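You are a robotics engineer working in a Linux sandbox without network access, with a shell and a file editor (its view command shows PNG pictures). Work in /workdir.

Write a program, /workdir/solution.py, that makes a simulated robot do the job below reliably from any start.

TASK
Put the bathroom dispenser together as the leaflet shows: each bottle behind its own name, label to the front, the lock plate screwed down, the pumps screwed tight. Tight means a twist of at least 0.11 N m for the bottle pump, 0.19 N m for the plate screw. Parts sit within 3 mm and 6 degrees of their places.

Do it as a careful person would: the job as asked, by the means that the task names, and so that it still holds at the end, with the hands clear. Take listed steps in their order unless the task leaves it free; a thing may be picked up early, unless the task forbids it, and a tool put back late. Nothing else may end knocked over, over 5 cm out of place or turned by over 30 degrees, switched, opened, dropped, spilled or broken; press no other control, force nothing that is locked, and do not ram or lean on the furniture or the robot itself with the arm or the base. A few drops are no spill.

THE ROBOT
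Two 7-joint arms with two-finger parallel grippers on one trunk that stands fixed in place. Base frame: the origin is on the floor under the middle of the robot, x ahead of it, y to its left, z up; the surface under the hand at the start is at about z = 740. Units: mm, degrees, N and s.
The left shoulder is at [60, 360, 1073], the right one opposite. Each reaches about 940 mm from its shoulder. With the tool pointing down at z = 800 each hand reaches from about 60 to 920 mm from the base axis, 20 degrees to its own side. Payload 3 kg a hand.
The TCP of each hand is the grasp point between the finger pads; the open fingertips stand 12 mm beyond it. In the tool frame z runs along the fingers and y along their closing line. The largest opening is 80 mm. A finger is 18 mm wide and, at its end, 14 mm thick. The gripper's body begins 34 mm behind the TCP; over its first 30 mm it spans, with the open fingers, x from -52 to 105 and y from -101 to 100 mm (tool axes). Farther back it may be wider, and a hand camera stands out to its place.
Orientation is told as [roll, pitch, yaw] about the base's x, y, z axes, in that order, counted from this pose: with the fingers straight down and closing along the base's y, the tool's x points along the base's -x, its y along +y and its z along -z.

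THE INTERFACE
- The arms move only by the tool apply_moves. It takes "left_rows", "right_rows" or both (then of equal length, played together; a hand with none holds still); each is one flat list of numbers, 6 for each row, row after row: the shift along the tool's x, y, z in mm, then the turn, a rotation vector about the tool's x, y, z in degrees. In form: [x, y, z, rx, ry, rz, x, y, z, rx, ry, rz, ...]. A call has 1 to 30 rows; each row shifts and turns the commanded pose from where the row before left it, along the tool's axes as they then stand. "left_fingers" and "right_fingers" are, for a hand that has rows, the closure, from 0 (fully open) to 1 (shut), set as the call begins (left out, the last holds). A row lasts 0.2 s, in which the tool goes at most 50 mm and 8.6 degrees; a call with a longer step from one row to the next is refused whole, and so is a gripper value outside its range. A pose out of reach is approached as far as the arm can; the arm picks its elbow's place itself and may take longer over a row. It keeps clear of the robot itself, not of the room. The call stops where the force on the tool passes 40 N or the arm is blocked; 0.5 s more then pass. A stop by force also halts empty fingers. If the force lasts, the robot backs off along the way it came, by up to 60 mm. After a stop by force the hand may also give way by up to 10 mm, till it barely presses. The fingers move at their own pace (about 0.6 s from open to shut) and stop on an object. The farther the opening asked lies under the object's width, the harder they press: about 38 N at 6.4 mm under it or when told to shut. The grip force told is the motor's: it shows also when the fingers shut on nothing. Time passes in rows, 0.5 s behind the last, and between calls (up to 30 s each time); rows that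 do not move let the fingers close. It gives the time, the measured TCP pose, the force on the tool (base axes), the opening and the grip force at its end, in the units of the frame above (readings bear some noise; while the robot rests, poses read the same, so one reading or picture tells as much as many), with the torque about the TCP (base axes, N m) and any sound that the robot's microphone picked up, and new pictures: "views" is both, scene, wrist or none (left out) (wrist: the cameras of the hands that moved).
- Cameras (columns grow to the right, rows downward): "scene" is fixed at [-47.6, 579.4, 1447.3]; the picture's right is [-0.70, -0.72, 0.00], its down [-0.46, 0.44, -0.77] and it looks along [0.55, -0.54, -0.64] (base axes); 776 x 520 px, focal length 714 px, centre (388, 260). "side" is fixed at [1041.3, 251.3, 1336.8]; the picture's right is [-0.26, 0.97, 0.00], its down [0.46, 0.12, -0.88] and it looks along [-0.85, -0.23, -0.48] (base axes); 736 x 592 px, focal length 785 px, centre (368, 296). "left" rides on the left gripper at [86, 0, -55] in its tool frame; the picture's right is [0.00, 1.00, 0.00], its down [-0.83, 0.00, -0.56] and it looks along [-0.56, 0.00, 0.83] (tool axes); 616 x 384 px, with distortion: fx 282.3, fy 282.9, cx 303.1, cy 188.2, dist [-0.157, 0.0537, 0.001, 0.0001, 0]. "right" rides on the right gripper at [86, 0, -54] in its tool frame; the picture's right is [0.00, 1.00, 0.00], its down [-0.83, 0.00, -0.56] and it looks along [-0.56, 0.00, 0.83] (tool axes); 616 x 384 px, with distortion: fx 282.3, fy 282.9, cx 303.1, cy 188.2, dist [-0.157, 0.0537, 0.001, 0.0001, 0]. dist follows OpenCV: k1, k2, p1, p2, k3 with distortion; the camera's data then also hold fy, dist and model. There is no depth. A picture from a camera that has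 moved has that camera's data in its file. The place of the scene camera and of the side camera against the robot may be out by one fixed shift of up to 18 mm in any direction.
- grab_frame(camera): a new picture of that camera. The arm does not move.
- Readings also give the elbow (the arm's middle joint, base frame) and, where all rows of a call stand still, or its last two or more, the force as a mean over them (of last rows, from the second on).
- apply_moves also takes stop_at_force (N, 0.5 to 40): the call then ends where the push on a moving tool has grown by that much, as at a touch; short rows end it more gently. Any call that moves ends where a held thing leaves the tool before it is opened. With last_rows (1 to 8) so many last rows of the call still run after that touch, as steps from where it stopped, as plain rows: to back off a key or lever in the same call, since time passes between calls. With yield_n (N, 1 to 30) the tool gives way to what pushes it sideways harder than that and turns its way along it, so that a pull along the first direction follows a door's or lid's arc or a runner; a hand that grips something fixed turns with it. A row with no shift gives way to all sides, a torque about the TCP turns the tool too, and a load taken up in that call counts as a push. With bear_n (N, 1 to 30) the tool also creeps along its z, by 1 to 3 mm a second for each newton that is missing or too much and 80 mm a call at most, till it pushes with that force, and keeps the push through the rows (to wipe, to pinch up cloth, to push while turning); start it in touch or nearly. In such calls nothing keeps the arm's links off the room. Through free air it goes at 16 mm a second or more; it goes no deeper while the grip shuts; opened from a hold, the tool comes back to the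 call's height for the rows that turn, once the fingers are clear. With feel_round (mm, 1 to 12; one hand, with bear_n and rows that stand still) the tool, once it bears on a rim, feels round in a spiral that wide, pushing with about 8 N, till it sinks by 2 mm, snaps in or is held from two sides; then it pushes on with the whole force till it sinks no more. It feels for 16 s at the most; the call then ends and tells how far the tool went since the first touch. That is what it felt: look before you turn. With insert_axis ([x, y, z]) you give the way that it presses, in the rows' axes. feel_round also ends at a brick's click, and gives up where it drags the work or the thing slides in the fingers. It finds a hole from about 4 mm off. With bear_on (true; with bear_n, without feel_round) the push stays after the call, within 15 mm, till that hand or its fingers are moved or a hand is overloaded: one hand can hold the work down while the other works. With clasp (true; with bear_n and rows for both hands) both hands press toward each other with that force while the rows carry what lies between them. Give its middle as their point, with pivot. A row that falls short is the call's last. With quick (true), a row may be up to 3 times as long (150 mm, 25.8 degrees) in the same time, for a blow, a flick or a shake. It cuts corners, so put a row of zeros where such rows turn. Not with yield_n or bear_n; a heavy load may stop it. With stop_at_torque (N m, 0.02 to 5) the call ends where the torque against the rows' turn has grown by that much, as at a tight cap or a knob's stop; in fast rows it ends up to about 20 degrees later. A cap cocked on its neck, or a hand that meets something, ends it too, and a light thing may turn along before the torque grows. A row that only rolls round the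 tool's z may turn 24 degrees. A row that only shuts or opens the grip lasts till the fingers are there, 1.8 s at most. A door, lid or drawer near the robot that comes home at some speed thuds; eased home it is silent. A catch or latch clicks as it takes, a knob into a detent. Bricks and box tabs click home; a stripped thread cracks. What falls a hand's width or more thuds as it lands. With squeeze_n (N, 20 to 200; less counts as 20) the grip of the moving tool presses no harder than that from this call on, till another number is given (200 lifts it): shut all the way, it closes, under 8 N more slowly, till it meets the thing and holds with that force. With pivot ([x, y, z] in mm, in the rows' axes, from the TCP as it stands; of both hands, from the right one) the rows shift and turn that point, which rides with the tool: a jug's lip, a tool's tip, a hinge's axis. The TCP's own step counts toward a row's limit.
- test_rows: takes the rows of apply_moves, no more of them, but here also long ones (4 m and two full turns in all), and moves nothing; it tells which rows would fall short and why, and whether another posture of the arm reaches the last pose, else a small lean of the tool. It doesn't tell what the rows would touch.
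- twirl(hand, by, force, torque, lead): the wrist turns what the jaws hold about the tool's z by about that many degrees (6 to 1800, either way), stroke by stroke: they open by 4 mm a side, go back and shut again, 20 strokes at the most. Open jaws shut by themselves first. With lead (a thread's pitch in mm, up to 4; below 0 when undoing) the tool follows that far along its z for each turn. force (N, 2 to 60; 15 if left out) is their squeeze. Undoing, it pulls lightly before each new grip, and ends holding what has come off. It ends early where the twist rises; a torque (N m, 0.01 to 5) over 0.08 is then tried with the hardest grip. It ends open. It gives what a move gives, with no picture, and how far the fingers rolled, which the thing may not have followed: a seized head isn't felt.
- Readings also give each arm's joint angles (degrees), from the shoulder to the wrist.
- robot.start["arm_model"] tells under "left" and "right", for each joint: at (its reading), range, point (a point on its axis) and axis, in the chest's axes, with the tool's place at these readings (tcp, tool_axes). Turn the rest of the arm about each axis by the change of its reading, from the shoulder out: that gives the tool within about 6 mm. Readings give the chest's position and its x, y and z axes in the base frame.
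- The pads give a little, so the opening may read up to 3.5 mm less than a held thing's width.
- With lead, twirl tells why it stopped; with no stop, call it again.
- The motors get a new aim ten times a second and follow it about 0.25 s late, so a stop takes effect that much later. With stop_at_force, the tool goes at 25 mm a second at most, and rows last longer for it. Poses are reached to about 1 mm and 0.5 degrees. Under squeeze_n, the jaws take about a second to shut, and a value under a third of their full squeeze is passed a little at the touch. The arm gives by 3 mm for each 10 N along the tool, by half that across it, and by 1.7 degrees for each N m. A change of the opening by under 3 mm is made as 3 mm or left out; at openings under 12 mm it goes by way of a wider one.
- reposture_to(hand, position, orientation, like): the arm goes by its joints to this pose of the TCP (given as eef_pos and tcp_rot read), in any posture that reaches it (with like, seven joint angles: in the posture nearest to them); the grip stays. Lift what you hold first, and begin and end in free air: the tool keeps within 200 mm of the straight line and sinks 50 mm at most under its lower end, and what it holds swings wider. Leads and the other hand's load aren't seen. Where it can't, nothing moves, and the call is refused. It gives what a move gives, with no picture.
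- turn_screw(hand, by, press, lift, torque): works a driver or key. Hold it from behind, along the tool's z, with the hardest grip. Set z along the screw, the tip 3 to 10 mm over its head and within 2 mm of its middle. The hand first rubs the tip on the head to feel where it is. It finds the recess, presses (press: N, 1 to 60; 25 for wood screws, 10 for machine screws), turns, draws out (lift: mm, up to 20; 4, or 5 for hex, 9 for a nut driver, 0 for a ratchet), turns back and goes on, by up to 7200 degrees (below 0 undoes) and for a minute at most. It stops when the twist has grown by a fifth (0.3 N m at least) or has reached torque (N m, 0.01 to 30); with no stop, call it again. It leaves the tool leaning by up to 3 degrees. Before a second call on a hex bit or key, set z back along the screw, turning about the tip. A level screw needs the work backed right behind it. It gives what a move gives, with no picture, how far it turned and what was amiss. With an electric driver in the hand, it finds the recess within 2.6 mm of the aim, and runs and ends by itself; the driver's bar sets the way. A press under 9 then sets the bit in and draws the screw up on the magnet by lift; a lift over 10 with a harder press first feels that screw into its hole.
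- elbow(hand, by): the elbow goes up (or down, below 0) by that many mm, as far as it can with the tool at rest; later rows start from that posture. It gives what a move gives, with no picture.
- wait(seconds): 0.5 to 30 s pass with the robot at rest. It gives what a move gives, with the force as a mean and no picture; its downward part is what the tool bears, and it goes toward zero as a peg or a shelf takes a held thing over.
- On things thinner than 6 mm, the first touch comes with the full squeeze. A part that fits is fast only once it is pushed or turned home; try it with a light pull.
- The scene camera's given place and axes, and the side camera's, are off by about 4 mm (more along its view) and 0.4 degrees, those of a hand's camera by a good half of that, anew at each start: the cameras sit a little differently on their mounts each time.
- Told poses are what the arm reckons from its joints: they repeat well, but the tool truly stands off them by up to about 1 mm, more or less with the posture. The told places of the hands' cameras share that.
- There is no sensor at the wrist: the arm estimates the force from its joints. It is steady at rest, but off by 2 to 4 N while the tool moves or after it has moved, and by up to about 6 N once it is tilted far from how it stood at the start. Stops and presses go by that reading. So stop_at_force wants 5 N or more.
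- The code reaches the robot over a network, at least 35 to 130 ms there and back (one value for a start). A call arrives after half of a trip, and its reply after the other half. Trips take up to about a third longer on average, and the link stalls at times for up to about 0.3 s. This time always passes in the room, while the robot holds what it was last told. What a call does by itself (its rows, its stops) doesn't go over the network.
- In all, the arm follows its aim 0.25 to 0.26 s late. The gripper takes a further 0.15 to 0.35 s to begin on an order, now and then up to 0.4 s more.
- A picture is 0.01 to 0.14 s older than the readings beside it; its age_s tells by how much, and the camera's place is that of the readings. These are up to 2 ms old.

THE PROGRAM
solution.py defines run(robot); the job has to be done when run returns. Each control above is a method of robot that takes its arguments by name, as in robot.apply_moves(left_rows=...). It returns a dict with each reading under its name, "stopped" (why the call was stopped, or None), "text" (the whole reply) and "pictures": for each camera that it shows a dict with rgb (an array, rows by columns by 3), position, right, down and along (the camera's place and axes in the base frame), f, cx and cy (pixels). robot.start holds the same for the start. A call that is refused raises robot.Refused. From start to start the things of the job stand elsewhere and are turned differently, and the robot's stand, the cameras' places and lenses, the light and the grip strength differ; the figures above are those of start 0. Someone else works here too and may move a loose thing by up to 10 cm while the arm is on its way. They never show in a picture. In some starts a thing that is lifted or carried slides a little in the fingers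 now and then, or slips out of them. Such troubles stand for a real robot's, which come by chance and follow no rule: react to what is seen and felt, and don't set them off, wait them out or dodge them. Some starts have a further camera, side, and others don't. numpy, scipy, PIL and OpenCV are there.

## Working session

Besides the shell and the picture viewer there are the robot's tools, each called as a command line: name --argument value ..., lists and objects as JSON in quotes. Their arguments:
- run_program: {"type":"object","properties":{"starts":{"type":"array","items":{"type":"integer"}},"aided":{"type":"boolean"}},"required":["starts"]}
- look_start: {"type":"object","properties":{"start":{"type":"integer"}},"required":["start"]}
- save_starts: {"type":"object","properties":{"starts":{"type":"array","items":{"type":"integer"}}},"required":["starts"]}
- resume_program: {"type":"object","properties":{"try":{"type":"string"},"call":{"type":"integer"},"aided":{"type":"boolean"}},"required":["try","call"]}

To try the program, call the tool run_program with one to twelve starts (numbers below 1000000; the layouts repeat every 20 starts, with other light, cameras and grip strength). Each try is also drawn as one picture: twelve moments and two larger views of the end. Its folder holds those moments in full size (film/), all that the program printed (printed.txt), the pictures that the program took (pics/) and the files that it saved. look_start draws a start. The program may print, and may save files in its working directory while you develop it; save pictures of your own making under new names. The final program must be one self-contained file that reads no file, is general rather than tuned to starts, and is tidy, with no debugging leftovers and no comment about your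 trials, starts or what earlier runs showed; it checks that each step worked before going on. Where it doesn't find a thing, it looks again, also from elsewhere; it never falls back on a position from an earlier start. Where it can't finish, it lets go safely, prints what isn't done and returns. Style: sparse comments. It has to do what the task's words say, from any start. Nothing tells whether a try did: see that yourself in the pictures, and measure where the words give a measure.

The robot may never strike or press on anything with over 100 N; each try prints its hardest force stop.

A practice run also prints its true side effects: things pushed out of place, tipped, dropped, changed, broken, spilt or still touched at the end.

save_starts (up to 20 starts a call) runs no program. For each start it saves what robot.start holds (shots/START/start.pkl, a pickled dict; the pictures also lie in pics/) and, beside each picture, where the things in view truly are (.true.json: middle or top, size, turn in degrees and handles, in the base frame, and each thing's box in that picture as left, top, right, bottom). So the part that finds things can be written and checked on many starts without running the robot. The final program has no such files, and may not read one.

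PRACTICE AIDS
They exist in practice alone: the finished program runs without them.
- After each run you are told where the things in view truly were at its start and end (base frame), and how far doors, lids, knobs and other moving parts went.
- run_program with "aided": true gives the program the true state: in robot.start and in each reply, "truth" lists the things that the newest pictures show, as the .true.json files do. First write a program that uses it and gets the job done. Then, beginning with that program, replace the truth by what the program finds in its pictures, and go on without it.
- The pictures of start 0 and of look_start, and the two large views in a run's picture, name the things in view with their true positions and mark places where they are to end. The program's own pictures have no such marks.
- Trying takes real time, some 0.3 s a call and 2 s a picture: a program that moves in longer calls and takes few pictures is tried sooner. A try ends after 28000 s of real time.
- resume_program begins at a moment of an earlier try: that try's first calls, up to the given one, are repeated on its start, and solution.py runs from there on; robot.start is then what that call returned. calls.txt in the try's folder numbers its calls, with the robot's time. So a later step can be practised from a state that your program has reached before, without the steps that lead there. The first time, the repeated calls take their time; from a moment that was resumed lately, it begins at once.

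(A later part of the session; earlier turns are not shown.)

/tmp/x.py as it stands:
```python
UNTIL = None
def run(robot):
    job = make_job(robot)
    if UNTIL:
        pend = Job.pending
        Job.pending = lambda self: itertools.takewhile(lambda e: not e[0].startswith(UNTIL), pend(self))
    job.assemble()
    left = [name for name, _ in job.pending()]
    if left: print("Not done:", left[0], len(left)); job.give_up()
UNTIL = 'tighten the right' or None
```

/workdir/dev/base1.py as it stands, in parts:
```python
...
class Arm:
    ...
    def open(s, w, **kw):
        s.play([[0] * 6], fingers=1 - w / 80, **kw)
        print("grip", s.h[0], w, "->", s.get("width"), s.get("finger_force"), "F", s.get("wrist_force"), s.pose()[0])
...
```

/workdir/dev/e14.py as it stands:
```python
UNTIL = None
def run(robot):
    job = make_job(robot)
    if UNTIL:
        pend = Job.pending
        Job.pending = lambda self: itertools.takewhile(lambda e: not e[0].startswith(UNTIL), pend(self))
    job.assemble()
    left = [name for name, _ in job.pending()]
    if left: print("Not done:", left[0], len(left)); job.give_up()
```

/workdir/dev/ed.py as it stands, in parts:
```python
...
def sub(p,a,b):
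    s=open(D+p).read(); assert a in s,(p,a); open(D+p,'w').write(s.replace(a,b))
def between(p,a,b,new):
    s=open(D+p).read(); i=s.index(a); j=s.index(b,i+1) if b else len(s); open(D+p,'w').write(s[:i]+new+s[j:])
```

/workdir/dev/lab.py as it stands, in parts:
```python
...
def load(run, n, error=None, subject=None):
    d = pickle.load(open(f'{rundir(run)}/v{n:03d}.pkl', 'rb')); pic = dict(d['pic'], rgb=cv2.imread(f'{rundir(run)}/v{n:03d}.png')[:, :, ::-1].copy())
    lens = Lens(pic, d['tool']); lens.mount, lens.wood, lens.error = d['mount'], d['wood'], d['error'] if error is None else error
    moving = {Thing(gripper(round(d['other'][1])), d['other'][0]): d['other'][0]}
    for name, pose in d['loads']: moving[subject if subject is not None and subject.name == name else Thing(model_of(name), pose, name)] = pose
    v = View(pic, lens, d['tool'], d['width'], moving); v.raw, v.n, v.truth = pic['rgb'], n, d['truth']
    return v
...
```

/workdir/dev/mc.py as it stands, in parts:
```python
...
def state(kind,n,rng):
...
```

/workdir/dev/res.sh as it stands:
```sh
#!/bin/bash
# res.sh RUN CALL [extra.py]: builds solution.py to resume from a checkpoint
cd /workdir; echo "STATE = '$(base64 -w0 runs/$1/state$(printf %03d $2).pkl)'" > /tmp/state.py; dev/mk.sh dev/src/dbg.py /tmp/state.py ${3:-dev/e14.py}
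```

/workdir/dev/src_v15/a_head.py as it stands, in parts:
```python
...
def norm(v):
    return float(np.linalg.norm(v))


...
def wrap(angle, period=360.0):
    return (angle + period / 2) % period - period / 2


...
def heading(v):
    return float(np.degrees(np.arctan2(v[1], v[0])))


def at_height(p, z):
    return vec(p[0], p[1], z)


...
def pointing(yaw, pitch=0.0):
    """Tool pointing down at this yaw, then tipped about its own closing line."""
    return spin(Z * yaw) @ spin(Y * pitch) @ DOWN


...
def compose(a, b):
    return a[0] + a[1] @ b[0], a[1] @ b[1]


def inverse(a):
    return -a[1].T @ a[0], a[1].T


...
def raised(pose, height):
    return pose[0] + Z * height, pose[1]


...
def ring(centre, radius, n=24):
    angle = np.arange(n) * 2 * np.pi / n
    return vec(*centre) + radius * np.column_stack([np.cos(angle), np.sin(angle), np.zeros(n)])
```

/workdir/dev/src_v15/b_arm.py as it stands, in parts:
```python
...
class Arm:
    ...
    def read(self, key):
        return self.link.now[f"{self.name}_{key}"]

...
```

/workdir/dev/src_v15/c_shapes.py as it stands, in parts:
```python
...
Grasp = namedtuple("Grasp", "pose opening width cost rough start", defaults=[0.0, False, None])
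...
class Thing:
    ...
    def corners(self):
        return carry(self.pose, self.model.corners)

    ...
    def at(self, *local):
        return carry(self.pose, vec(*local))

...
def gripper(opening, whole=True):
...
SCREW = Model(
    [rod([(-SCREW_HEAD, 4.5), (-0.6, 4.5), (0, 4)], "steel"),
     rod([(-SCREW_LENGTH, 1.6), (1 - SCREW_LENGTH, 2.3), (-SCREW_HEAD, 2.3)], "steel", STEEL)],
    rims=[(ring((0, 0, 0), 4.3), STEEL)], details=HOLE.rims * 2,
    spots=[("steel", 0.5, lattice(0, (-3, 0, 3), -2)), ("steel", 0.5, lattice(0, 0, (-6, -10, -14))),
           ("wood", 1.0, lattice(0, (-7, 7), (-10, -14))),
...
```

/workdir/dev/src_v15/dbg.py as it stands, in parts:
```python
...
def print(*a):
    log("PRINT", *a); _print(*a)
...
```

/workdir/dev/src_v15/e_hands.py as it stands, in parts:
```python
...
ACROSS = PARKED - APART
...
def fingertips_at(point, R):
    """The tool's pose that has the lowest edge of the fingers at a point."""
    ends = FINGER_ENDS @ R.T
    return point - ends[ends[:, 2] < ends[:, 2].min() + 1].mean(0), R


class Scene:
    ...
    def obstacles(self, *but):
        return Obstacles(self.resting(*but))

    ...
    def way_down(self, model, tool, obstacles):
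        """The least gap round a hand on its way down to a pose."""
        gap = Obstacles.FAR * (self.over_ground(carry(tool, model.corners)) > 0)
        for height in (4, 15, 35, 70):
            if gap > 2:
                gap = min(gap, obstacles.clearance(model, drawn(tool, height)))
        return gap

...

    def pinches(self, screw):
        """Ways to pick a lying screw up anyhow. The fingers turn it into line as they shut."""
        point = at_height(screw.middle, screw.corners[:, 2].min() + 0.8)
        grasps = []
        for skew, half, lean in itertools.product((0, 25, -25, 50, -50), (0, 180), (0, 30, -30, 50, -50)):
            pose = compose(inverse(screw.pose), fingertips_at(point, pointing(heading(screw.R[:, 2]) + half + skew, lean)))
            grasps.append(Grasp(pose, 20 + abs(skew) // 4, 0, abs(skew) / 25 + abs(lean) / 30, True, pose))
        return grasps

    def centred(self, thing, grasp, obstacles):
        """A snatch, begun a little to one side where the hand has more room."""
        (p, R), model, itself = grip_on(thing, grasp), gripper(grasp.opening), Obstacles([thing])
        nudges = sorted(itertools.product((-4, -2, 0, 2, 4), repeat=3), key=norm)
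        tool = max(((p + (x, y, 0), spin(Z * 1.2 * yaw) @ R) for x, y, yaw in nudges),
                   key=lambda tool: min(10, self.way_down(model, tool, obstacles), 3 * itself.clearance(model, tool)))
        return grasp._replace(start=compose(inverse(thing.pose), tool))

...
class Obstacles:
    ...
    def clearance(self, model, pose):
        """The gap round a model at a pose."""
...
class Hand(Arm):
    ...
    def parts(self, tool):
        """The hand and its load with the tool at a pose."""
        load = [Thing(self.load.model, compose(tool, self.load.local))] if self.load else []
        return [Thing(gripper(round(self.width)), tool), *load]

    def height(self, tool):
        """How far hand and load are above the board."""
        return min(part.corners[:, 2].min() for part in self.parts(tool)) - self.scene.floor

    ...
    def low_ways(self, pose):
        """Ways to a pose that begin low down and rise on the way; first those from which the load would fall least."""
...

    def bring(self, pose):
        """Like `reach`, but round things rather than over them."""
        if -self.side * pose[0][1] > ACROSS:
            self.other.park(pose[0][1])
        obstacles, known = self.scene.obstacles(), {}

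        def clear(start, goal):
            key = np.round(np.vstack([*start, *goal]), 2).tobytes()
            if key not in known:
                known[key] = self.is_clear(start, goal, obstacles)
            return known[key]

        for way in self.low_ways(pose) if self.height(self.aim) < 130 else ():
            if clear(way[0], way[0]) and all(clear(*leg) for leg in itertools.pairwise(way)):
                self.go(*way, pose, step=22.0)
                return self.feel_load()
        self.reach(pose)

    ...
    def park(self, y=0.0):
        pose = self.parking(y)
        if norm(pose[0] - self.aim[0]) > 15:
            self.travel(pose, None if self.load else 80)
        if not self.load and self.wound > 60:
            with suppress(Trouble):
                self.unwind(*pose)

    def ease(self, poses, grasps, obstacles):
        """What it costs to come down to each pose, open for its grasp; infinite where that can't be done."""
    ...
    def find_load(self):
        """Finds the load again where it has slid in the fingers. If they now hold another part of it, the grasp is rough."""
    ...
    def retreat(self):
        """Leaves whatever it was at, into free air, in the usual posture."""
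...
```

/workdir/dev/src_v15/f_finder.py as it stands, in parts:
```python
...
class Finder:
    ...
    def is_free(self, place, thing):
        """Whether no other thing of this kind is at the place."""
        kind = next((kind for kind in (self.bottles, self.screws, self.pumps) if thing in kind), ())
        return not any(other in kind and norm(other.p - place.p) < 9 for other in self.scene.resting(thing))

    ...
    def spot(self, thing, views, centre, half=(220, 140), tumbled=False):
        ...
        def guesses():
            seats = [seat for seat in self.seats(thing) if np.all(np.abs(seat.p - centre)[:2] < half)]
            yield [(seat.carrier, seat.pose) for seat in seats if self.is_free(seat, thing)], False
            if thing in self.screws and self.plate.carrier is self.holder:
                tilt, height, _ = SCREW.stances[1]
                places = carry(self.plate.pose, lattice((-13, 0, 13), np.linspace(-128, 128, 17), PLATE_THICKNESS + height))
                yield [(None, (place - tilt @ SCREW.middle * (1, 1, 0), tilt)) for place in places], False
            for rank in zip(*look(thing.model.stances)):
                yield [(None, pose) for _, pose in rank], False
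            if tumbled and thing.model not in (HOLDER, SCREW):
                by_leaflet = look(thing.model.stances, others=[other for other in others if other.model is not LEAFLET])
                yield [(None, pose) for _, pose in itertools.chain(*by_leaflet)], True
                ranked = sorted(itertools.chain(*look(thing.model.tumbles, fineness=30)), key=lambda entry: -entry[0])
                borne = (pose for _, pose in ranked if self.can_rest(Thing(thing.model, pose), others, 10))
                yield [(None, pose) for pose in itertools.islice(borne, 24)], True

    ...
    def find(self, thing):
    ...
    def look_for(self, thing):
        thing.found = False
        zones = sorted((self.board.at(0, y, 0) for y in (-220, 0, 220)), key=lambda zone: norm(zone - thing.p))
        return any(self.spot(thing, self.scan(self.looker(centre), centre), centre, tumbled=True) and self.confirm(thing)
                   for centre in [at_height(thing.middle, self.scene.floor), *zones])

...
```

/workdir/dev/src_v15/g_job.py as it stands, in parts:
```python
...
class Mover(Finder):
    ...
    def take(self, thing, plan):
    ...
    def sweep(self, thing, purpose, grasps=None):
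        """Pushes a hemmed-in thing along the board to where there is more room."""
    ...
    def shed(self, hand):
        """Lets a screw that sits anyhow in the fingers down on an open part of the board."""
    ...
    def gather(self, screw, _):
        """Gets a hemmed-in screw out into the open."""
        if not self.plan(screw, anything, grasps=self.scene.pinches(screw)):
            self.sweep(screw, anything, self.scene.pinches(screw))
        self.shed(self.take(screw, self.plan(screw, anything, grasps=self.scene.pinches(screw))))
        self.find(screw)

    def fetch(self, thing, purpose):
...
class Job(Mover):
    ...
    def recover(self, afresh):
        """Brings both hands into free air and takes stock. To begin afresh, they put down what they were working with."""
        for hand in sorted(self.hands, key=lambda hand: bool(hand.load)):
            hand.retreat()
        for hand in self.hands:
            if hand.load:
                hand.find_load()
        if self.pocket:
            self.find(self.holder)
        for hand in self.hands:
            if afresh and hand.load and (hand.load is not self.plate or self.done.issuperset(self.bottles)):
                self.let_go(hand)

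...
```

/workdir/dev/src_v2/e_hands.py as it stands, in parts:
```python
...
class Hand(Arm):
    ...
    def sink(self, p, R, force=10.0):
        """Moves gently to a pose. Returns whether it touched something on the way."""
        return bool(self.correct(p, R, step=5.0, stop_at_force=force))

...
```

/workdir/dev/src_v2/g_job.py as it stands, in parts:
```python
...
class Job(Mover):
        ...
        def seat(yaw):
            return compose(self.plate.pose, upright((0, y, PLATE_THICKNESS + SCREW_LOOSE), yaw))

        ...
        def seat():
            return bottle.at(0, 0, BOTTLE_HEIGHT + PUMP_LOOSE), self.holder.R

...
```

```bash
cd /workdir; pkill -f mc.py; cat /tmp/m1.txt | tail -n +13 | cut -c1-120; cat > /tmp/d2.py <<'E'
import sys; sys.argv=['x']; exec(open('/workdir/dev/mc.py').read())
rng=np.random.default_rng(103); m,job,t,step=state('screw',11,rng)
obs=job.scene.obstacles(t)
for rel in [(19,-127),(33,-139),(22,-99),(10,-136),(14,-64),(36,-20),(37,-90),(30,110)]:
    point=job.board.at(*rel,0.8); print('---',rel)
    for yaw in list(range(-45,46,15))+list(range(135,226,15))+[60,75,90,-60,-75,-90]:
        line=''
        for lean in (-60,-52,-45,-38,-30,-25,-20,-15,-10,0,10,15,20,25,30,38,45,52,60):
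            tool=fingertips_at(point,pointing(yaw,lean)); g=job.scene.way_down(gripper(20),tool,obs)
            if g>0:
                e=[h.ease([tool],[Grasp(None,20,0)],obs)[0] for h in job.hands]
                line+=' %d:%.0f%s'%(lean,g,''.join(c for c,v in zip('rl',e) if np.isfinite(v)))
        if line: print(yaw,line)
E
python /tmp/d2.py 2>&1 | grep -v Gimbal; grep -n "def drawn" -A6 dev/src/a_head.py; grep -n "def pointing" -A4 dev/src/a_head.py
```

```text
--- (19, -127)
-15  -10:0
0  -20:3l
165  10:0
--- (33, -139)
--- (22, -99)
-15  -25:2
0  -25:1
15  -30:3l -25:1
30  -30:1
150  45:1 52:4rl
165  45:0
--- (10, -136)
-15  -10:2
0  -15:6l -10:1
165  10:2
75  -15:1
--- (14, -64)
-15  -20:1
0  -20:2 -15:1
15  -25:3l -20:4rl
30  -30:3l -25:3rl -20:1
45  -30:1
180  45:1
195  45:3l 52:1
--- (36, -20)
180  52:2rl
--- (37, -90)
--- (30, 110)
0  -25:0
165  52:2r
92:def drawn(tool, distance):
93-    """A tool's pose, moved up as steeply as it can without moving along its closing line."""
94-    p, R = tool
95-    return p + unit(Z - R[2, 1] * R[:, 1]) * distance, R
96-
97-
98-def backed(pose, distance):
62:def pointing(yaw, pitch=0.0):
63-    """Tool pointing down at this yaw, then tipped about its own closing line."""
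64-    return spin(Z * yaw) @ spin(Y * pitch) @ DOWN
65-
66-
```

```bash
cd /workdir; n=$(grep -n "PRINT Could not" runs/072_start114/log.txt | head -1 | cut -d: -f1); sed -n "$((n-34)),$((n+16))p" runs/072_start114/log.txt | cut -c1-185; grep -n "passed its limit" runs/072_start114/log.txt | cut -c1-150; sed -n 95,150p dev/src/c_shapes.py; grep -n "^FLAT\|^ASKEW\|^ROUND\|^FIRM\|^SLID\|^NEAR\|^GOOD\|^IN_OTHER" dev/src/*.py
```

```text
 766 # pick screwdriver  call 508
 772  view 78 left [ 380.  -199.7  933.6] [-0.1, 22.8, -89.8] q [ 27  52  54  79 -44  93  -5] elb [ 278  175 1231]
 772   fit screwdrive m0.87 v78 [ 377.9 -107.3  766.7] yaw -90.1 tilt 92.8 d [-0.  -0.1  0. ] 0.4  | err  -0.3   0.8  -3.3 tyaw 0 tilt 0
 774  view 79 left [ 378.5 -200.2  807. ] [-0.1, 22.6, -90.2] q [ 29  61  48  80 -50  83  -3] elb [ 295  158 1177]
 774   fit screwdrive m0.80 v79 [ 377.7 -107.4  766.7] yaw -90.0 tilt 92.8 d [-0.2 -0.1  0. ] 0.1  | err  -0.3   0.7  -3.3 tyaw 0 tilt 0
 777   settle -> None l [ 378.4 -200.2  806.2] [0.5, 22.7, -89.5] F [-0.7, -1.3, 0.8] Tz -0.01 w 50.2
 780   sink -> False l [ 378.5 -199.2  764.8] [0.1, 22.7, -90.0] F [-0.9, -0.3, 1.4] Tz 0.12 w 50.2
 781   shut w 26.7
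 781   close_on -> None l [ 378.2 -199.3  764.9] [0.1, 22.7, -90.0] F [-1.8, -0.1, 1.9] Tz 0.11 w 26.7
 781   is_caught -> False l [ 378.2 -199.3  764.9] [0.1, 22.7, -90.0] F [-1.8, -0.1, 1.9] Tz 0.11 w 26.7
 782 # hand_over screwdriver  call 520
 782   low way [ 377.8 -199.4  795.9] [442.7  21.5 867.7] [442.7  21.5 867.7] [477.7  82.1 867.7] [477.7  82.1 862.7]
 796  view 80 right [ 479.2  -45.9 1010.9] [40.1, 0.4, 0.2] q [-22  -7  52 138  65  45 -18] elb [  96 -305 1393]
 796   fit screwdrive m0.90 v80 [478.2  20.5 932.5] yaw -90.0 tilt 140.5 d [ 0.3 -0.9  1.2] 0.6 HELD | err  -0.1  -4.7  -1.3 tyaw -179 tilt 47
 800   sink -> False r [478.9  -1.6 958.5] [39.6, 0.4, -0.2] F [0.4, -1.7, -1.4] Tz 0.04 w 55.8
 801  view 81 right [479.   -1.7 958.5] [39.6, 0.3, -0.2] q [-17   9  55 136  62  28 -17] elb [ 170 -324 1378]
 801   fit screwdrive m0.80 v81 [478.9  21.4 931.7] yaw -90.1 tilt 140.6 d [ 0.6  0.8 -0.9] 0.1 HELD | err   0.4  -3.9  -2.1 tyaw -179 tilt 47
 804   sink -> False r [478.9  37.9 911.3] [39.1, 0.2, 0.2] F [-1.5, -1.9, -0.9] Tz -0.05 w 55.8
 806   shut w 29.0
 806   close_on -> None r [478.9  37.7 911.3] [39.1, 0.2, 0.2] F [-1.3, -2.2, -0.9] Tz -0.05 w 29.0
 818 @ unwind left [-128.   73.  123.  140.  -54.   96.   19.] -> [-28. -30.   0. 146.  -0.  64. -28.] [ 400.  540. 1090.]
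 818   low way [478.7  37.9 917.5] [447.7 -80.5 957.7] [447.7 -80.5 967.7] [ 447.7 -150.5  967.7] [ 447.7 -150.5  967.7]
 825  view 82 right [ 448.1 -150.8  967.3] [0.1, -0.2, 148.1] q [ -16  -13   45  146   13   44 -129] elb [  63 -301 1394]
 825   fit screwdrive m0.55 v82 [ 450.1 -151.6  995.7] yaw 58.1 tilt 179.0 d [ 1.7 -0.7  2.2] 0.8 HELD | err   3.4   3.7   2.7 tyaw -36 tilt 85
 825   fit screwdrive m0.57 v82 [ 450.1 -151.7  995.7] yaw 58.1 tilt 179.0 d [ 1.8 -0.8  2.3] 0.8 HELD | err   3.4   3.8   2.8 tyaw -36 tilt 85
 825   low way [ 447.8 -150.6  967.6] [ 508.  -226.2  955.5] [ 508.  -226.2 1093.5] [ 568.6 -261.2 1093.5] [ 568.6 -261.2 1070.5]
 832 @ nudge 0.08
 834 @ nudge 0.01
 835 @ nudge -0.06
 836 @ nudge 0.03
 836  view 83 right [ 568.1 -261.3 1069.8] [-1.5, -0.1, 134.3] q [ -24   -7   34  126    5   59 -127] elb [ 107 -331 1395]
 836   fit lock plate m0.96 v83 [ 563.8 -149.9  871.9] yaw -0.0 tilt 0.0 d [ 0.9 -1.4  0. ] 0.0  | err   0.8  -0.9  -0.6 tyaw 0 tilt 0
 836   fit screw      m1.00 v83 [ 563.4 -273.1  880.9] yaw -0.0 tilt 0.0 d [-0.3 -1.2  0. ] 0.0  | err   1.4  -1.1  -0.1 tyaw -112 tilt 0
 840   settle -> None r [ 569.  -264.4 1061.3] [-1.8, -0.2, 148.4] F [0.1, -0.3, 9.4] Tz -0.11 w 28.7
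 842 PRINT Could not tighten the right screw: the screwdriver's bit does not reach the plate where it should.
 847   is_caught -> False r [ 568.6 -264.2 1061.3] [-1.8, 0.0, 148.4] F [1.0, -0.7, 3.1] Tz -0.12 w 28.7
 849 # find_load call 554
 850  view 84 right [ 569.  -264.2 1120.9] [-1.5, -0.1, 148.2] q [ -22   -9   31  120    6   67 -142] elb [  96 -329 1396]
 850   fit screwdrive m0.57 v84 [ 567.9 -263.1 1150.5] yaw 58.2 tilt 176.0 d [-1.   1.1  1.2] 3.9 HELD | err   7.6   0.4   9.8 tyaw -46 tilt 88
 850   fit screwdrive m0.73 v84 [ 569.9 -264.4 1143.6] yaw 58.2 tilt 179.1 d [ 0.9 -0.4  0.4] 0.9 HELD | err   3.5   3.1   2.7 tyaw -46 tilt 88
 850 # find holder call 555
 857  view 85 left [ 508.8 -124.4  933.2] [0.0, -14.0, -29.9] q [ 15  28  34 111 -33  36  40] elb [ 248  261 1321]
 857   fit holder     m0.99 v85 [ 562.1 -150.3  749.9] yaw 0.2 tilt 0.0 d [-0.9 -0.   0. ] 0.0  | err   0.1  -0.3   1.9 tyaw 0 tilt 0
 857 ===== tighten the right screw call 558
 857 # tighten_screw  call 558
 857 # take_driver screw call 558
 865  view 86 right [ 447.6 -151.   969.7] [-0.2, -0.3, 148.0] q [ -19  -14   48  146   15   45 -131] elb [  58 -295 1393]
 865   fit screwdrive m0.81 v86 [ 449.2 -151.2  992.9] yaw 58.0 tilt 179.3 d [ 0.4 -0.4  0.4] 0.3 HELD | err   3.1   3.1   2.9 tyaw -43 tilt 87
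 865   low way [ 447.8 -150.2  971. ] [ 508.  -227.6  960.6] [ 508.  -227.6 1098.6] [ 568.7 -262.6 1098.6] [ 568.7 -262.6 1075.6]
 872 @ nudge -0.07
 873 @ nudge -0.11
336: 503    >> stopped in row 5 (right hand): the force on the tool passed its limit at 40 N (the readings are from after the stop); the commande
        self.model, self.local, self.name, self.found, self.carrier = model, pose, name, found, carrier
        self.match, self.support, self.doubted, self.phantoms = 0.0, 0.0, None, []

    @property
    def pose(self):
        return compose(self.carrier.pose, self.local) if self.carrier else self.local

    @pose.setter
    def pose(self, pose):
        self.local = compose(inverse(self.carrier.pose), pose) if self.carrier else pose

    def pass_to(self, carrier):
        pose, self.carrier = self.pose, carrier
        self.pose = pose

    @property
    def held(self):
        return isinstance(self.carrier, Arm)

    @property
    def crosswise(self):
        return self.held and self.carrier.grasp.rough

    def rides_on(self, other):
        return isinstance(self.carrier, Thing) and (self.carrier is other or self.carrier.rides_on(other))

    @property
    def p(self):
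        return self.pose[0]

    @property
    def R(self):
        return self.pose[1]

    @property
    def yaw(self):
        return heading(self.R[:, 0])

    @property
    def roll(self):
        """The way down, or the way that the fingers on it point, as an angle about its own axis."""
        roll = heading(self.local[1][2] if self.held else -self.R[2])
        return roll - wrap(roll, 90) * (self.model in BOTTLES.values())

    @property
    def lies(self):
        return abs(self.R[2, 2]) < 0.7

    @property
    def fallen(self):
        """Whether it has to be stood up before it can be used."""
        return self.crosswise if self.held else bool(self.R[2, 2] < 0.9)

    @property
    def tipped(self):
        """Whether it rests on its side, and is to be gripped across."""
dev/src/c_shapes.py:50:FLAT = vec(20, 20, 0, 0, 0, 20)
dev/src/c_shapes.py:51:ROUND = vec(20, 20, 0, 0, 0, 0)
dev/src/c_shapes.py:52:ASKEW = vec(20, 20, 8, 8, 8, 20)
dev/src/c_shapes.py:53:FIRM = vec(0.7, 0.2, 0.3, 0.1, 0.3, 0.3)
dev/src/c_shapes.py:54:SLID = vec(3, 0.2, 3, 0.2, 4, 0.3)
dev/src/c_shapes.py:55:IN_OTHER_HAND = vec(4, 3, 4, 0.5, 4, 0.5)
dev/src/d_vision.py:9:GOOD_MATCH, SURE_MATCH = 0.45, 0.72
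dev/src/d_vision.py:11:NEAR, WIDE = (6, 4, 3, 2, 2), (12, 9, 6, 4, 3, 2, 2)
```

```bash
cd /workdir; sed -n 322,345p runs/072_start114/log.txt | cut -c1-185; grep -h "passed its limit" runs/06[0-9]*/log.txt runs/07*/log.txt runs/05*/log.txt | grep -v PRINT | wc -l;  for f in $(grep -l "passed its limit" runs/069*/log.txt runs/056*/log.txt runs/053*/log.txt); do echo $f; grep -B3 -A1 "passed its limit" $f | grep -v PRINT | cut -c1-150 | head -12; done
```

```text
 486 ===== put in the left screw call 303
 486 # start_screw  call 303
 486   plan screw ('3.26', 'left', 'yaw 0') 0.1s
 486 # find screw call 303
 491  view 64 right [395.4  -6.8 930.2] [-0.3, 0.0, -180.0] q [  11    3   35  139   -2   38 -132] elb [ 131 -298 1386]
 491   fit screw      m0.98 v64 [379.1  -5.2 769.9] yaw 0.2 tilt 0.0 d [1.5 0.5 0. ] 0.0  | err   1.1  -0.2  -0.1 tyaw 0 tilt 0
 491 # fetch screw  call 305
 491   plan screw ('3.59', 'right', 'yaw 0') 0.5s
 491 # pick screw  call 305
 498  view 65 right [378.8  -4.2 930.9] [0.1, -0.1, 0.3] q [ 17   1  31 141  -1  38  48] elb [ 120 -297 1388]
 498   fit screw      m1.00 v65 [378.1  -5.2 769.9] yaw 0.2 tilt 0.0 d [-1.  0.  0.] 0.0  | err   0.1  -0.2  -0.1 tyaw 0 tilt 0
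 500  view 66 right [378.   -4.6 794.1] [0.1, -0.1, 0.3] q [ 24  22  20 140 -23  20  64] elb [ 224 -255 1335]
 500   fit screw      m0.86 v66 [379.1  -4.9 769.9] yaw 0.2 tilt 0.0 d [1.  0.3 0. ] 0.0  | err   1.1   0.1  -0.1 tyaw 0 tilt 0
 501   settle -> None r [378.8  -4.6 794.2] [0.0, 0.0, 0.3] F [-0.9, -1.2, -0.7] Tz -0.08 w 20.1
 503    >> stopped in row 5 (right hand): the force on the tool passed its limit at 40 N (the readings are from after the stop); the commande
 503   sink -> True r [378.6  -4.3 778.6] [0.0, 0.0, 0.3] F [-1.3, 1.0, -0.5] Tz -0.02 w 20.1
 504   shut w 7.9
 504   close_on -> None r [378.6  -4.4 778.7] [0.0, 0.0, 0.3] F [-1.2, 0.7, -0.4] Tz 0.0 w 7.9
 504   is_caught -> False r [378.6  -4.4 778.7] [0.0, 0.0, 0.3] F [-1.2, 0.7, -0.4] Tz 0.0 w 7.9
 505 # hover   call 313
 505   low way [378.7  -4.6 804.6] [441.6 -27.1 804.6] [441.6 -27.1 942.6] [561.6 -27.1 942.6] [561.6 -27.1 918.6]
 511  view 67 right [561.6 -26.8 919.1] [0.0, 0.0, 0.3] q [ 12  22  23 115 -12  45  41] elb [ 237 -290 1339]
 511   fit lock plate m0.97 v67 [ 564.3 -150.   871.9] yaw 0.5 tilt 0.0 d [ 1.4 -0.8  0. ] 0.2  | err   1.3   0.0  -0.6 tyaw 0 tilt 0
 513   settle -> None r [562.3 -27.8 908.8] [0.0, 0.0, 0.8] F [-0.3, -0.8, 1.2] Tz -0.07 w 7.9
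35
runs/069_start101/log.txt
 505  view 79 right [ 513.4 -220.5  907.9] [0.0, 0.2, 0.2] q [ 14   3   4 142   0  35  17] elb [ 156 -332 1384]
 505   fit screw hole m1.00 v79 [ 515.  -220.4  877.1] yaw 0.0 tilt 0.0 d [0.4 0.2 0. ] 0.0  | err   3.0   0.6 -14.4 tyaw -2 tilt 1
 505   fit screw's he m1.00 v79 [ 514.8 -220.5  898.3] yaw 0.0 tilt 0.0 d [0. 0. 0.] 0.0  
 507    >> stopped in row 9 (right hand): the force on the tool passed its limit at 40 N (the readings are from after the stop); the commande
 507   sink -> True r [ 513.9 -220.9  897.3] [0.0, 0.3, 0.2] F [1.7, -1.4, -0.4] Tz -0.01 w 7.8
runs/069_start109/log.txt
 477   area screw      m0.70 v63 [441.6  91.8 754.9] yaw 130 tilt 78 | err   0.6  -2.2   0.3 tyaw -14 tilt 78
 477   area screw      m0.70 v63 [441.6  91.8 754.9] yaw 130 tilt 78 | err   0.6  -2.2   0.3 tyaw -14 tilt 78
 478   settle -> None l [439.6  94.5 783.7] [-0.1, 11.8, -50.0] F [-1.6, -0.7, -0.1] Tz -0.08 w 20.0
 480    >> stopped in row 5 (left hand): the force on the tool passed its limit at 40 N (the readings are from after the stop); the commanded
 480   sink -> True l [439.   94.6 763.9] [-0.1, 11.9, -50.0] F [-2.4, -1.5, 1.9] Tz -0.08 w 20.0
runs/056_start90/log.txt
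1058   sink -> False l [ 408.2 -188.5  763.9] [0.3, 0.0, -111.3] F [-1.0, 0.7, 2.4] Tz 0.17 w 0.0
1060    >> stopped in row 5 (left hand): the force on the tool changed by as much as was asked; the commanded pose now lies on the row's line
1060   sink -> True l [ 416.8 -192.9  763.5] [0.0, 0.2, -111.3] F [-2.5, 2.5, 1.6] Tz 0.0 w 0.0
1062    >> stopped in row 5 (left hand): the force on the tool passed its limit at 40 N (the readings are from after the stop); the commanded
1074 # find holder call 500
runs/056_start93/log.txt
1660 # set_down right  call 959
1660   low way [ 493.2 -355.8  894.4] [414.1  98.7 894.4] [414.1  98.7 894.4] [414.1  98.7 894.4] [414.1  98.7 794.4]
1674   sink -> False r [414.1  99.3 773. ] [0.1, -0.1, 45.3] F [-0.7, 0.0, -0.6] Tz -0.03 w 3.5
1678    >> stopped in row 10 (right hand): the force on the tool passed its limit at 40 N (the readings are from after the stop); the command
1678   sink -> True r [413.5  99.  762.3] [-0.1, 0.2, 45.3] F [0.2, -0.5, -0.2] Tz -0.04 w 3.5
runs/056_start94/log.txt
 289   fit holder     m0.80 v39 [ 563.1 -185.5  748.6] yaw 0.4 tilt 0.0 d [ 0.7 -1.7  0. ] 0.1  | err   1.1  -0.5   0.6 tyaw 0 tilt 0
 289 # put_aside right call 127
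 289 # set_down right  call 127
 298    >> stopped in row 16 (right hand): the force on the tool passed its limit at 40 N (the readings are from after the stop); the command
 304   is_caught -> False r [ 482.2 -326.6  892.4] [0.6, -1.2, 179.6] F [1.6, 0.0, 0.9] Tz -0.12 w 49.9
--
 425   fit holder     m0.82 v59 [ 563.1 -185.5  748.6] yaw 0.5 tilt 0.0 d [ 0.6 -1.7  0. ] 0.1  | err   1.1  -0.5   0.6 tyaw 0 tilt 0
 425 # put_aside right call 200
 425 # set_down right  call 200
 433    >> stopped in row 16 (right hand): the force on the tool passed its limit at 40 N (the readings are from after the stop); the command
 440   is_caught -> False r [ 481.5 -327.7  893.3] [0.7, -1.0, 179.6] F [2.6, -0.2, 4.7] Tz -0.07 w 49.9
--
runs/056_start99/log.txt
1121 # set_down right  call 684
1121   low way [479.9  63.3 812.3] [ 427.4 -198.6  812.3] [ 427.4 -198.6  812.3] [ 427.4 -198.6  812.3] [ 427.4 -198.6  787.8]
1131   sink -> False r [ 428.3 -198.9  767.3] [-0.2, 22.7, -89.9] F [-2.0, -0.3, 0.2] Tz -0.05 w 25.8
1132    >> stopped in row 4 (right hand): the force on the tool passed its limit at 40 N (the readings are from after the stop); the commande
1132   sink -> True r [ 428.  -198.5  764.4] [-0.2, 22.7, -89.9] F [-2.1, -0.1, -1.9] Tz -0.06 w 25.8
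runs/053_start84/log.txt
 760   settle -> None r [ 460.9 -120.6  890.7] [0.2, 0.2, 168.8] F [-0.1, -1.3, 0.3] Tz 0.06 w 19.8
 771   settle -> None r [ 460.8 -120.7  890.1] [0.1, 0.2, 168.8] F [0.2, 0.1, 0.1] Tz 0.15 w 19.8
 781   settle -> None r [ 461.3 -120.9  889.6] [0.1, -0.1, 168.7] F [0.3, -1.1, -0.1] Tz 0.19 w 19.8
 786    >> stopped in row 1 (right hand): the force on the tool passed its limit at 40 N (the readings are from after the stop); the commande
 788    >> stopped in row 1 (right hand): the force on the tool passed its limit at 40 N (the readings are from after the stop); the commande
 793  view 75 right [ 461.3 -121.5  905.7] [0.0, -0.2, 168.5] q [  58    3  -27  144    3   34 -140] elb [ 139 -305 1385]
--
1359   fit lock plate m1.00 v130 [462.5   1.7 871.7] yaw -0.6 tilt 0.0 d [-0.2  0.2  0. ] 0.0  | err  -0.5   0.7  -0.8 tyaw -1 tilt 0
1359   fit screw      m0.95 v130 [ 460.4 -121.3  880.7] yaw -0.6 tilt 0.0 d [0.4 0.  0. ] 0.0  | err  -0.6   0.7  -0.3 tyaw -93 tilt 0
1363   settle -> None l [ 459.6 -121.3 1088.4] [1.4, 1.5, -2.0] F [0.2, -0.6, -2.5] Tz 0.03 w 24.2
1371    >> stopped in row 30 (left hand): the force on the tool passed its limit at 40 N (the readings are from after the stop); the commande
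1372 @ nudge 0.11
```

```bash
cd /workdir; grep -n "def wrap" -A3 dev/src/a_head.py; grep -n "def ring" -A4 dev/src/a_head.py; python - <<'E'
exec(open('/workdir/dev/ed.py').read())
between('e_hands.py','    def pinches(self, screw):','    def centred(self','''    def pinches(self, screw):
        """Ways to pick a screw up anyhow. The fingers turn it into line as they shut."""
        point = at_height(screw.middle, screw.corners[:, 2].min() + (0.8 if screw.lies else 6))
        leans, grasps = (0, 15, -15, 22, -22, 30, -30, 45, -45, 52, -52), []
        for yaw, lean, aside in itertools.product(range(0, 360, 15), leans, (0, -5, 5)):
            skew = int(abs(wrap(yaw - heading(screw.R[:, 2]), 180))) * int(screw.lies)
            tool = fingertips_at(point + aside * pointing(yaw)[:, 0], pointing(yaw, lean))
            pose = compose(inverse(screw.pose), tool)
            grasps.append(Grasp(pose, 20 + skew // 8, 0, skew / 25 + abs(lean) / 30 + abs(aside) / 4, True, pose))
        return grasps

''')
sub('e_hands.py','''    def bring(self, pose):
        """Like `reach`, but round things rather than over them."""
        if -self.side * pose[0][1] > ACROSS:
            self.other.park(pose[0][1])
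        obstacles, known = self.scene.obstacles(), {}
''','''    def sidestep(self, obstacles):
        """Takes the load a little aside where it would brush against something on its way up."""
        p, R = self.aim

        def gap(by, top):
            tools = [(p + by + Z * z, R) for z in range(0, top + 1, 20)]
            return min(obstacles.clearance(part.model, part.pose) for tool in tools for part in self.parts(tool))

        if gap(0, 160) < 4:
            least = min(gap(0, 0), 5) - 1
            ways = [by for radius in (0, 8, 16, 28) for by in ring(0 * Z, radius, 12) if gap(by / 2, 0) > least]
            self.sink((p + max(ways, key=lambda by: min(8, gap(by, 160)) - norm(by) / 10), R))

    def bring(self, pose):
        """Like `reach`, but round things rather than over them, if it is known where they all are."""
        if -self.side * pose[0][1] > ACROSS:
            self.other.park(pose[0][1])
        obstacles, known = self.scene.obstacles(), {}
        if self.load.crosswise and self.height(self.aim) < 40:
            self.sidestep(obstacles)
''')
sub('e_hands.py','''        for way in self.low_ways(pose) if self.height(self.aim) < 130 else ():''','''        all_found = all(thing.found or thing.held or thing.model is SCREW for thing in self.scene.things)
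        for way in self.low_ways(pose) if all_found and self.height(self.aim) < 130 else ():''')
sub('g_job.py','''        if not self.plan(screw, anything, grasps=self.scene.pinches(screw)):
            self.sweep(screw, anything, self.scene.pinches(screw))
        self.shed(self.take(screw, self.plan(screw, anything, grasps=self.scene.pinches(screw))))
        self.find(screw)
''','''        plan = self.plan(screw, anything, grasps=self.scene.pinches(screw))
        if not plan:
            self.sweep(screw, anything, self.scene.pinches(screw)[::13])
            plan = self.plan(screw, anything, grasps=self.scene.pinches(screw))
        self.shed(self.take(screw, plan))
        self.find(screw)
''')
sub('g_job.py','''        for hand in sorted(self.hands, key=lambda hand: bool(hand.load)):
            hand.retreat()
        for hand in self.hands:
            if hand.load:
                hand.find_load()
        if self.pocket:
            self.find(self.holder)
''','''        loads = [hand.load for hand in self.hands if hand.load]
        for hand in sorted(self.hands, key=lambda hand: bool(hand.load)):
            hand.retreat()
        for hand in self.hands:
            if hand.load:
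                hand.find_load()
        if self.pocket:
            self.find(self.holder)
        for thing in loads:
            thing.found = thing.found or self.look_for(thing)
''')
sub('f_finder.py','''            yield [(seat.carrier, seat.pose) for seat in seats if self.is_free(seat, thing)], False
''','''            seats = [seat for seat in seats if self.is_free(seat, thing)]
            yield [(seat.carrier, seat.pose) for seat in seats], False
            if tumbled and thing in self.pumps:
                yield [(seat.carrier, raised(seat.pose, rise)) for seat in seats for rise in (6, 14, 22)], True
''')
E
grep -n "\.bring(" dev/src/*.py; dev/mk.sh; (timeout 400 python dev/mc.py screw 18 100 -n -v > /tmp/m1.txt 2>&1 &) ; timeout 400 python dev/mc.py screw 18 204 -n -u -v > /tmp/m2.txt 2>&1; sleep 5; cat /tmp/m1.txt /tmp/m2.txt | cut -c1-170
```

```text
36:def wrap(angle, period=360.0):
37-    return (angle + period / 2) % period - period / 2
38-
39-
106:def ring(centre, radius, n=24):
107-    angle = np.arange(n) * 2 * np.pi / n
108-    return vec(*centre) + radius * np.column_stack([np.cos(angle), np.sin(angle), np.zeros(n)])
dev/src/e_hands.py:581:        self.bring(raised(self.holding_at(seat.pose), height + 10))
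dev/src/g_job.py:110:        hand.bring(raised(hand.holding_at(seat.pose), 25))
dev/src/g_job.py:233:        hand.bring(raised(tool, 22))
dev/src/g_job.py:303:        giver.bring(giver.holding_at(pose))
dev/src/g_job.py:638:        hand.bring(tool)
dev/src/g_job.py:689:        hand.bring(at(screw.p + beside + Z * 14))
2812 solution.py
src:234: UserWarning: Gimbal lock detected. Setting third angle to zero since it is not possible to uniquely determine all angles.
100 L15 [19. 93.] yaw 104 ga 4s  
101 L6  [ 36. 135.] yaw 129 ga 4s  
102 L8  [ 30. -12.] yaw -149 ga 4s  
103 L11 [  19. -127.] yaw 81 ga 6s  
104 L14 [  33. -139.] yaw -95 sw- sw- sw- sw- 86s no hand can get at the screw 
105 L5  [31. 18.] yaw -42 ga 4s  
106 L10 [ 22. -99.] yaw 167 ga 4s  
107 L2  [  10. -136.] yaw 172 ga 5s  
204 L14 [ 41. -23.] yaw 0 ga 5s  
205 L10 [  29. -130.] yaw 0 sw- sw- sw- sw- 97s no hand can get at the screw 
src:234: UserWarning: Gimbal lock detected. Setting third angle to zero since it is not possible to uniquely determine all angles.
206 L10 [ 17. 115.] yaw 0 ga 4s  
207 L2  [22. -7.] yaw 0 ga 5s  
208 L17 [ 30. 112.] yaw 0 ga 4s  
209 L14 [ 24. 110.] yaw 0 ga 5s  
210 L5  [37. 21.] yaw 0 ga 4s  
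211 L3  [ 30. 158.] yaw 0  1s  
212 L0  [  18. -115.] yaw 0 ga 6s  
213 L3  [ 22. 154.] yaw 0  1s  
214 L0  [ 29. 105.] yaw 0 ga 4s  
215 L17 [ 35. -14.] yaw 0 ga 5s  
216 L19 [ 30. 150.] yaw 0  1s  
217 L14 [  9. 130.] yaw 0 ga 5s  
218 L11 [ 38. -77.] yaw 0 ga 4s  
219 L2  [ 16. 101.] yaw 0 ga 5s  
220 L15 [39. 28.] yaw 0 ga 4s  
221 L7  [ 21. 121.] yaw 0 ga 4s  
screw fails 1 of 18 sweeps 0
```

```bash
cd /workdir; tail -n +9 /tmp/m1.txt | cut -c1-120; cat dev/ru.sh; dev/ru.sh 072_start117 440 "turn in the left"
```

```text
107 L2  [  10. -136.] yaw 172 ga 5s  
#!/bin/bash
# ru.sh RUN CALL "until" [python line]
cd /workdir; (cat dev/e14.py; echo "UNTIL = '$3' or None"; echo "$4") > /tmp/x.py; dev/res.sh $1 $2 /tmp/x.py
3008 solution.py
```

resume_program --try "072_start117" --call 440 --aided true

```text
start 117: the program ran to its end; ended at 861 s after 104 calls; force stops 0; side effects: none; picture: runs/073_start117/film.png
truly, at the start (base frame, mm): shampoo dispenser bottle middle [503.0, 300.0, 817.0], turned -90.0 degrees; shower gel dispenser bottle middle [661.0, 290.0, 817.0], turned 111.0 degrees; lotion dispenser bottle middle [568.0, 205.0, 817.0], turned -90.0 degrees; lock plate middle [558.0, 0.0, 764.0], turned -90.0 degrees; bottle pump middle [501.0, -205.0, 823.0], turned -90.0 degrees; bottle pump middle [541.0, -295.0, 823.0], turned -90.0 degrees; bottle pump middle [631.0, -225.0, 823.0], turned -90.0 degrees; plate screw middle [491.0, 178.0, 754.0], turned -86.0 degrees; plate screw middle [478.0, 85.0, 762.0], turned -90.0 degrees; cross screwdriver middle [478.0, -60.0, 765.0], turned -90.0 degrees; dispenser holder middle [663.0, 0.0, 811.0], turned -90.0 degrees; dispenser job board middle [578.0, 0.0, 800.0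], turned -90.0 degrees; dispenser leaflet middle [838.0, -4.0, 873.0], turned -91.0 degrees
truly, at the end (base frame, mm): shampoo dispenser bottle middle [663.0, 70.0, 829.0], turned -90.0 degrees; shower gel dispenser bottle middle [663.0, 0.0, 829.0], turned -90.0 degrees; lotion dispenser bottle middle [663.0, -70.0, 829.0], turned -90.0 degrees; lock plate middle [663.0, 0.0, 875.0], turned -90.0 degrees; bottle pump middle [501.0, -205.0, 823.0], turned -90.0 degrees; bottle pump middle [541.0, -295.0, 823.0], turned -90.0 degrees; bottle pump middle [631.0, -225.0, 823.0], turned -90.0 degrees; plate screw middle [663.0, -122.0, 875.0], turned 63.0 degrees; plate screw middle [663.0, 122.0, 878.0], turned -134.0 degrees; dispenser holder middle [663.0, 0.0, 811.0], turned -90.0 degrees; dispenser leaflet middle [838.0, -4.0, 873.0], turned -91.0 degrees; dispenser job board middle [578.0, 0.0, 800.0], turned -90.0 degrees; cross screwdriver middle [478.0, -60.0, 765.0], turned -90.0 degrees; soap drawer job board middle [718.0, 0.0, 618.0], turned -90.0 degrees
Could not put in the left screw: the screw is not where it was.
```

```bash
cd /workdir; grep -v "settle\| view " runs/073_start117/log.txt | cut -c1-150 | head -50; dev/ru.sh 072_start119 963 "tighten the pump on the shower"
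```

```text
 ===== put in the left screw call 440
 # start_screw  call 440
 # find screw call 440
 701 # spot screw   call 446
 701   area screw      m0.61 v95,96,97 [614.5 -93.2 765.8] yaw 0 tilt 0 | err  -1.5  -0.2  -0.2 tyaw 0 tilt 0
 701   area screw      m0.53 v95,96,97 [613.9 -95.3 755. ] yaw -103 tilt 78 | err  -0.4   5.3  -4.6 tyaw 0 tilt 0
 701   area screw      m0.53 v95,96,97 [613.6 -95.7 755. ] yaw -106 tilt 78 | err  -0.3   4.9  -4.6 tyaw 0 tilt 0
 708   area screw      m0.75 v98 [615.  -93.7 765.8] yaw 0 tilt 0 | err  -1.0  -0.7  -0.2 tyaw 0 tilt 0
 708 # fetch screw  call 448
 708   plan screw None 0.0s
 708 # gather screw  call 448
 714 # pick screw  call 450
 720   area screw      m0.20 v99 [614.5 -90.2 765.8] yaw 0 tilt 0 | err  -1.5   2.8  -0.2 tyaw 0 tilt 0
 720   area screw      m0.20 v99 [614.5 -90.2 765.8] yaw 0 tilt 0 | err  -1.5   2.8  -0.2 tyaw 0 tilt 0
 720 PRINT Could not put in the left screw: the screw is not where it was.
 730 # find holder call 462
 733   fit holder     m0.97 v100 [663.3  -0.2 749.8] yaw 0.2 tilt 0.0 d [0.4 0.2 0. ] 0.1  | err   0.3  -0.2   1.8 tyaw 0 tilt 0
 733 ===== put in the left screw call 465
 733 # start_screw  call 465
 733   plan screw None 0.0s
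 733 # find screw call 465
 742   area screw      m0.79 v101 [615.  -93.7 765.8] yaw 0 tilt 0 | err  -1.0  -0.7  -0.2 tyaw 0 tilt 0
 742 # fetch screw  call 468
 742   plan screw None 0.0s
 742 # gather screw  call 468
 746 # pick screw  call 469
 752   area screw      m0.28 v102 [614.  -90.2 765.8] yaw 0 tilt 0 | err  -2.0   2.8  -0.2 tyaw 0 tilt 0
 752   area screw      m0.28 v102 [614.  -90.2 765.8] yaw 0 tilt 0 | err  -2.0   2.8  -0.2 tyaw 0 tilt 0
 755   area screw      m0.00 v103 [606.  -92.7 765.8] yaw 0 tilt 0 | err -10.0   0.3  -0.2 tyaw 0 tilt 0
 755   area screw      m0.00 v103 [606.  -92.7 765.8] yaw 0 tilt 0 | err -10.0   0.3  -0.2 tyaw 0 tilt 0
 759   sink -> False l [612.7 -94.  771.5] [-0.3, -29.9, 0.4] F [0.1, 0.2, 0.2] Tz 0.2 w 20.1
 760   shut w 7.9
 760   close_on -> None l [612.7 -94.  771.6] [-0.3, -29.9, 0.4] F [-0.4, 0.5, 0.2] Tz 0.22 w 7.9
 760   is_caught -> False l [612.7 -94.  771.6] [-0.3, -29.9, 0.4] F [-0.4, 0.5, 0.2] Tz 0.22 w 7.9
 761 # shed left call 481
 761 # shed left call 481
 763   sink -> False l [605.6 -90.  785.2] [-0.2, -29.9, 0.3] F [0.8, -1.0, -0.9] Tz 0.32 w 7.9
 763   low way [605.2 -89.9 819.5] [517.7 119.6 819.5] [517.7 119.6 818.6] [517.7 239.6 818.6] [517.7 239.6 783.8]
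 777    >> stopped in row 13 (left hand): the force on the tool changed by as much as was asked; the commanded pose now lies on the row's lin
 777   sink -> True l [517.3 239.  771.2] [0.0, -0.1, -179.7] F [0.7, -1.1, 0.7] Tz 0.07 w 8.2
 777 # withdraw  call 485
 781 # find screw call 488
 793 @ unwind left [-146.   51.  129.  142.  -38.   78.    5.] -> [-28. -30.   0. 146.   0.  64. -28.] [ 400.  540. 1090.]
 806 # spot screw   call 497
 806   fit screw      m0.00 v104,105,106 [480.2 148.5 769.8] yaw 0.1 tilt 0.0 d [2.4 4.  0. ] 0.0  | err -35.8 -92.5   8.8 tyaw 177 tilt 78
 806   fit screw      m0.12 v104,105,106 [658.6 124.3 885.5] yaw 0.3 tilt 0.0 d [-4.1  2.4  0. ] 0.0  | err 142.6 -116.7 124.5 tyaw 177 tilt 78
 806   area screw      m0.97 v104,105,106 [508.8 243.7 755. ] yaw 163 tilt 78 | err   0.3   0.4   0.4 tyaw 177 tilt 78
 810   area screw      m1.00 v107 [509.3 243.7 755. ] yaw 163 tilt 78 | err   0.8   0.4   0.4 tyaw 177 tilt 78
 810   plan screw ('4.00', 'left', 'yaw -17 z4 lean-0 open20') 0.1s
 810 # pick screw  call 499
3008 solution.py
```

resume_program --try "072_start119" --call 963 --aided true

```text
start 119: the program ran to its end; ended at 1800 s after 47 calls; force stops 0; side effects: none; picture: runs/074_start119/film.png
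truly, at the start (base frame, mm): shampoo dispenser bottle middle [453.0, 150.0, 817.0], turned -90.0 degrees; shower gel dispenser bottle middle [598.0, 140.0, 817.0], turned -90.0 degrees; lotion dispenser bottle middle [529.0, 67.0, 817.0], turned -135.0 degrees; lock plate middle [508.0, -150.0, 764.0], turned -90.0 degrees; bottle pump middle [451.0, -355.0, 823.0], turned -90.0 degrees; bottle pump middle [501.0, -403.0, 764.0], turned 84.0 degrees; bottle pump middle [581.0, -375.0, 823.0], turned -90.0 degrees; plate screw middle [428.0, -5.0, 762.0], turned -90.0 degrees; plate screw middle [428.0, -65.0, 762.0], turned -90.0 degrees; cross screwdriver middle [428.0, -210.0, 765.0], turned -90.0 degrees; dispenser job board middle [528.0, -150.0, 800.0], turned -90.0 degrees; dispenser leaflet middle [793.0, -160.0, 873.0], turned -90.0 degrees; dispenser holder middle [613.0, -150.0, 811.0], turned -90.0 degrees
truly, at the end (base frame, mm): shampoo dispenser bottle middle [612.0, -81.0, 829.0], turned -90.0 degrees; shower gel dispenser bottle middle [612.0, -150.0, 829.0], turned -90.0 degrees; lotion dispenser bottle middle [612.0, -221.0, 829.0], turned -90.0 degrees; lock plate middle [613.0, -151.0, 875.0], turned -90.0 degrees; bottle pump middle [605.0, -150.0, 866.0], turned -92.0 degrees; bottle pump middle [501.0, -403.0, 764.0], turned 84.0 degrees; bottle pump middle [605.0, -221.0, 860.0], turned -90.0 degrees; plate screw middle [612.0, -29.0, 873.0], turned 108.0 degrees; plate screw middle [612.0, -273.0, 873.0], turned 101.0 degrees; dispenser holder middle [612.0, -151.0, 811.0], turned -90.0 degrees; dispenser leaflet middle [793.0, -160.0, 873.0], turned -90.0 degrees; dispenser job board middle [528.0, -150.0, 800.0], turned -90.0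 degrees; cross screwdriver middle [430.0, -209.0, 758.0], turned -89.0 degrees
```

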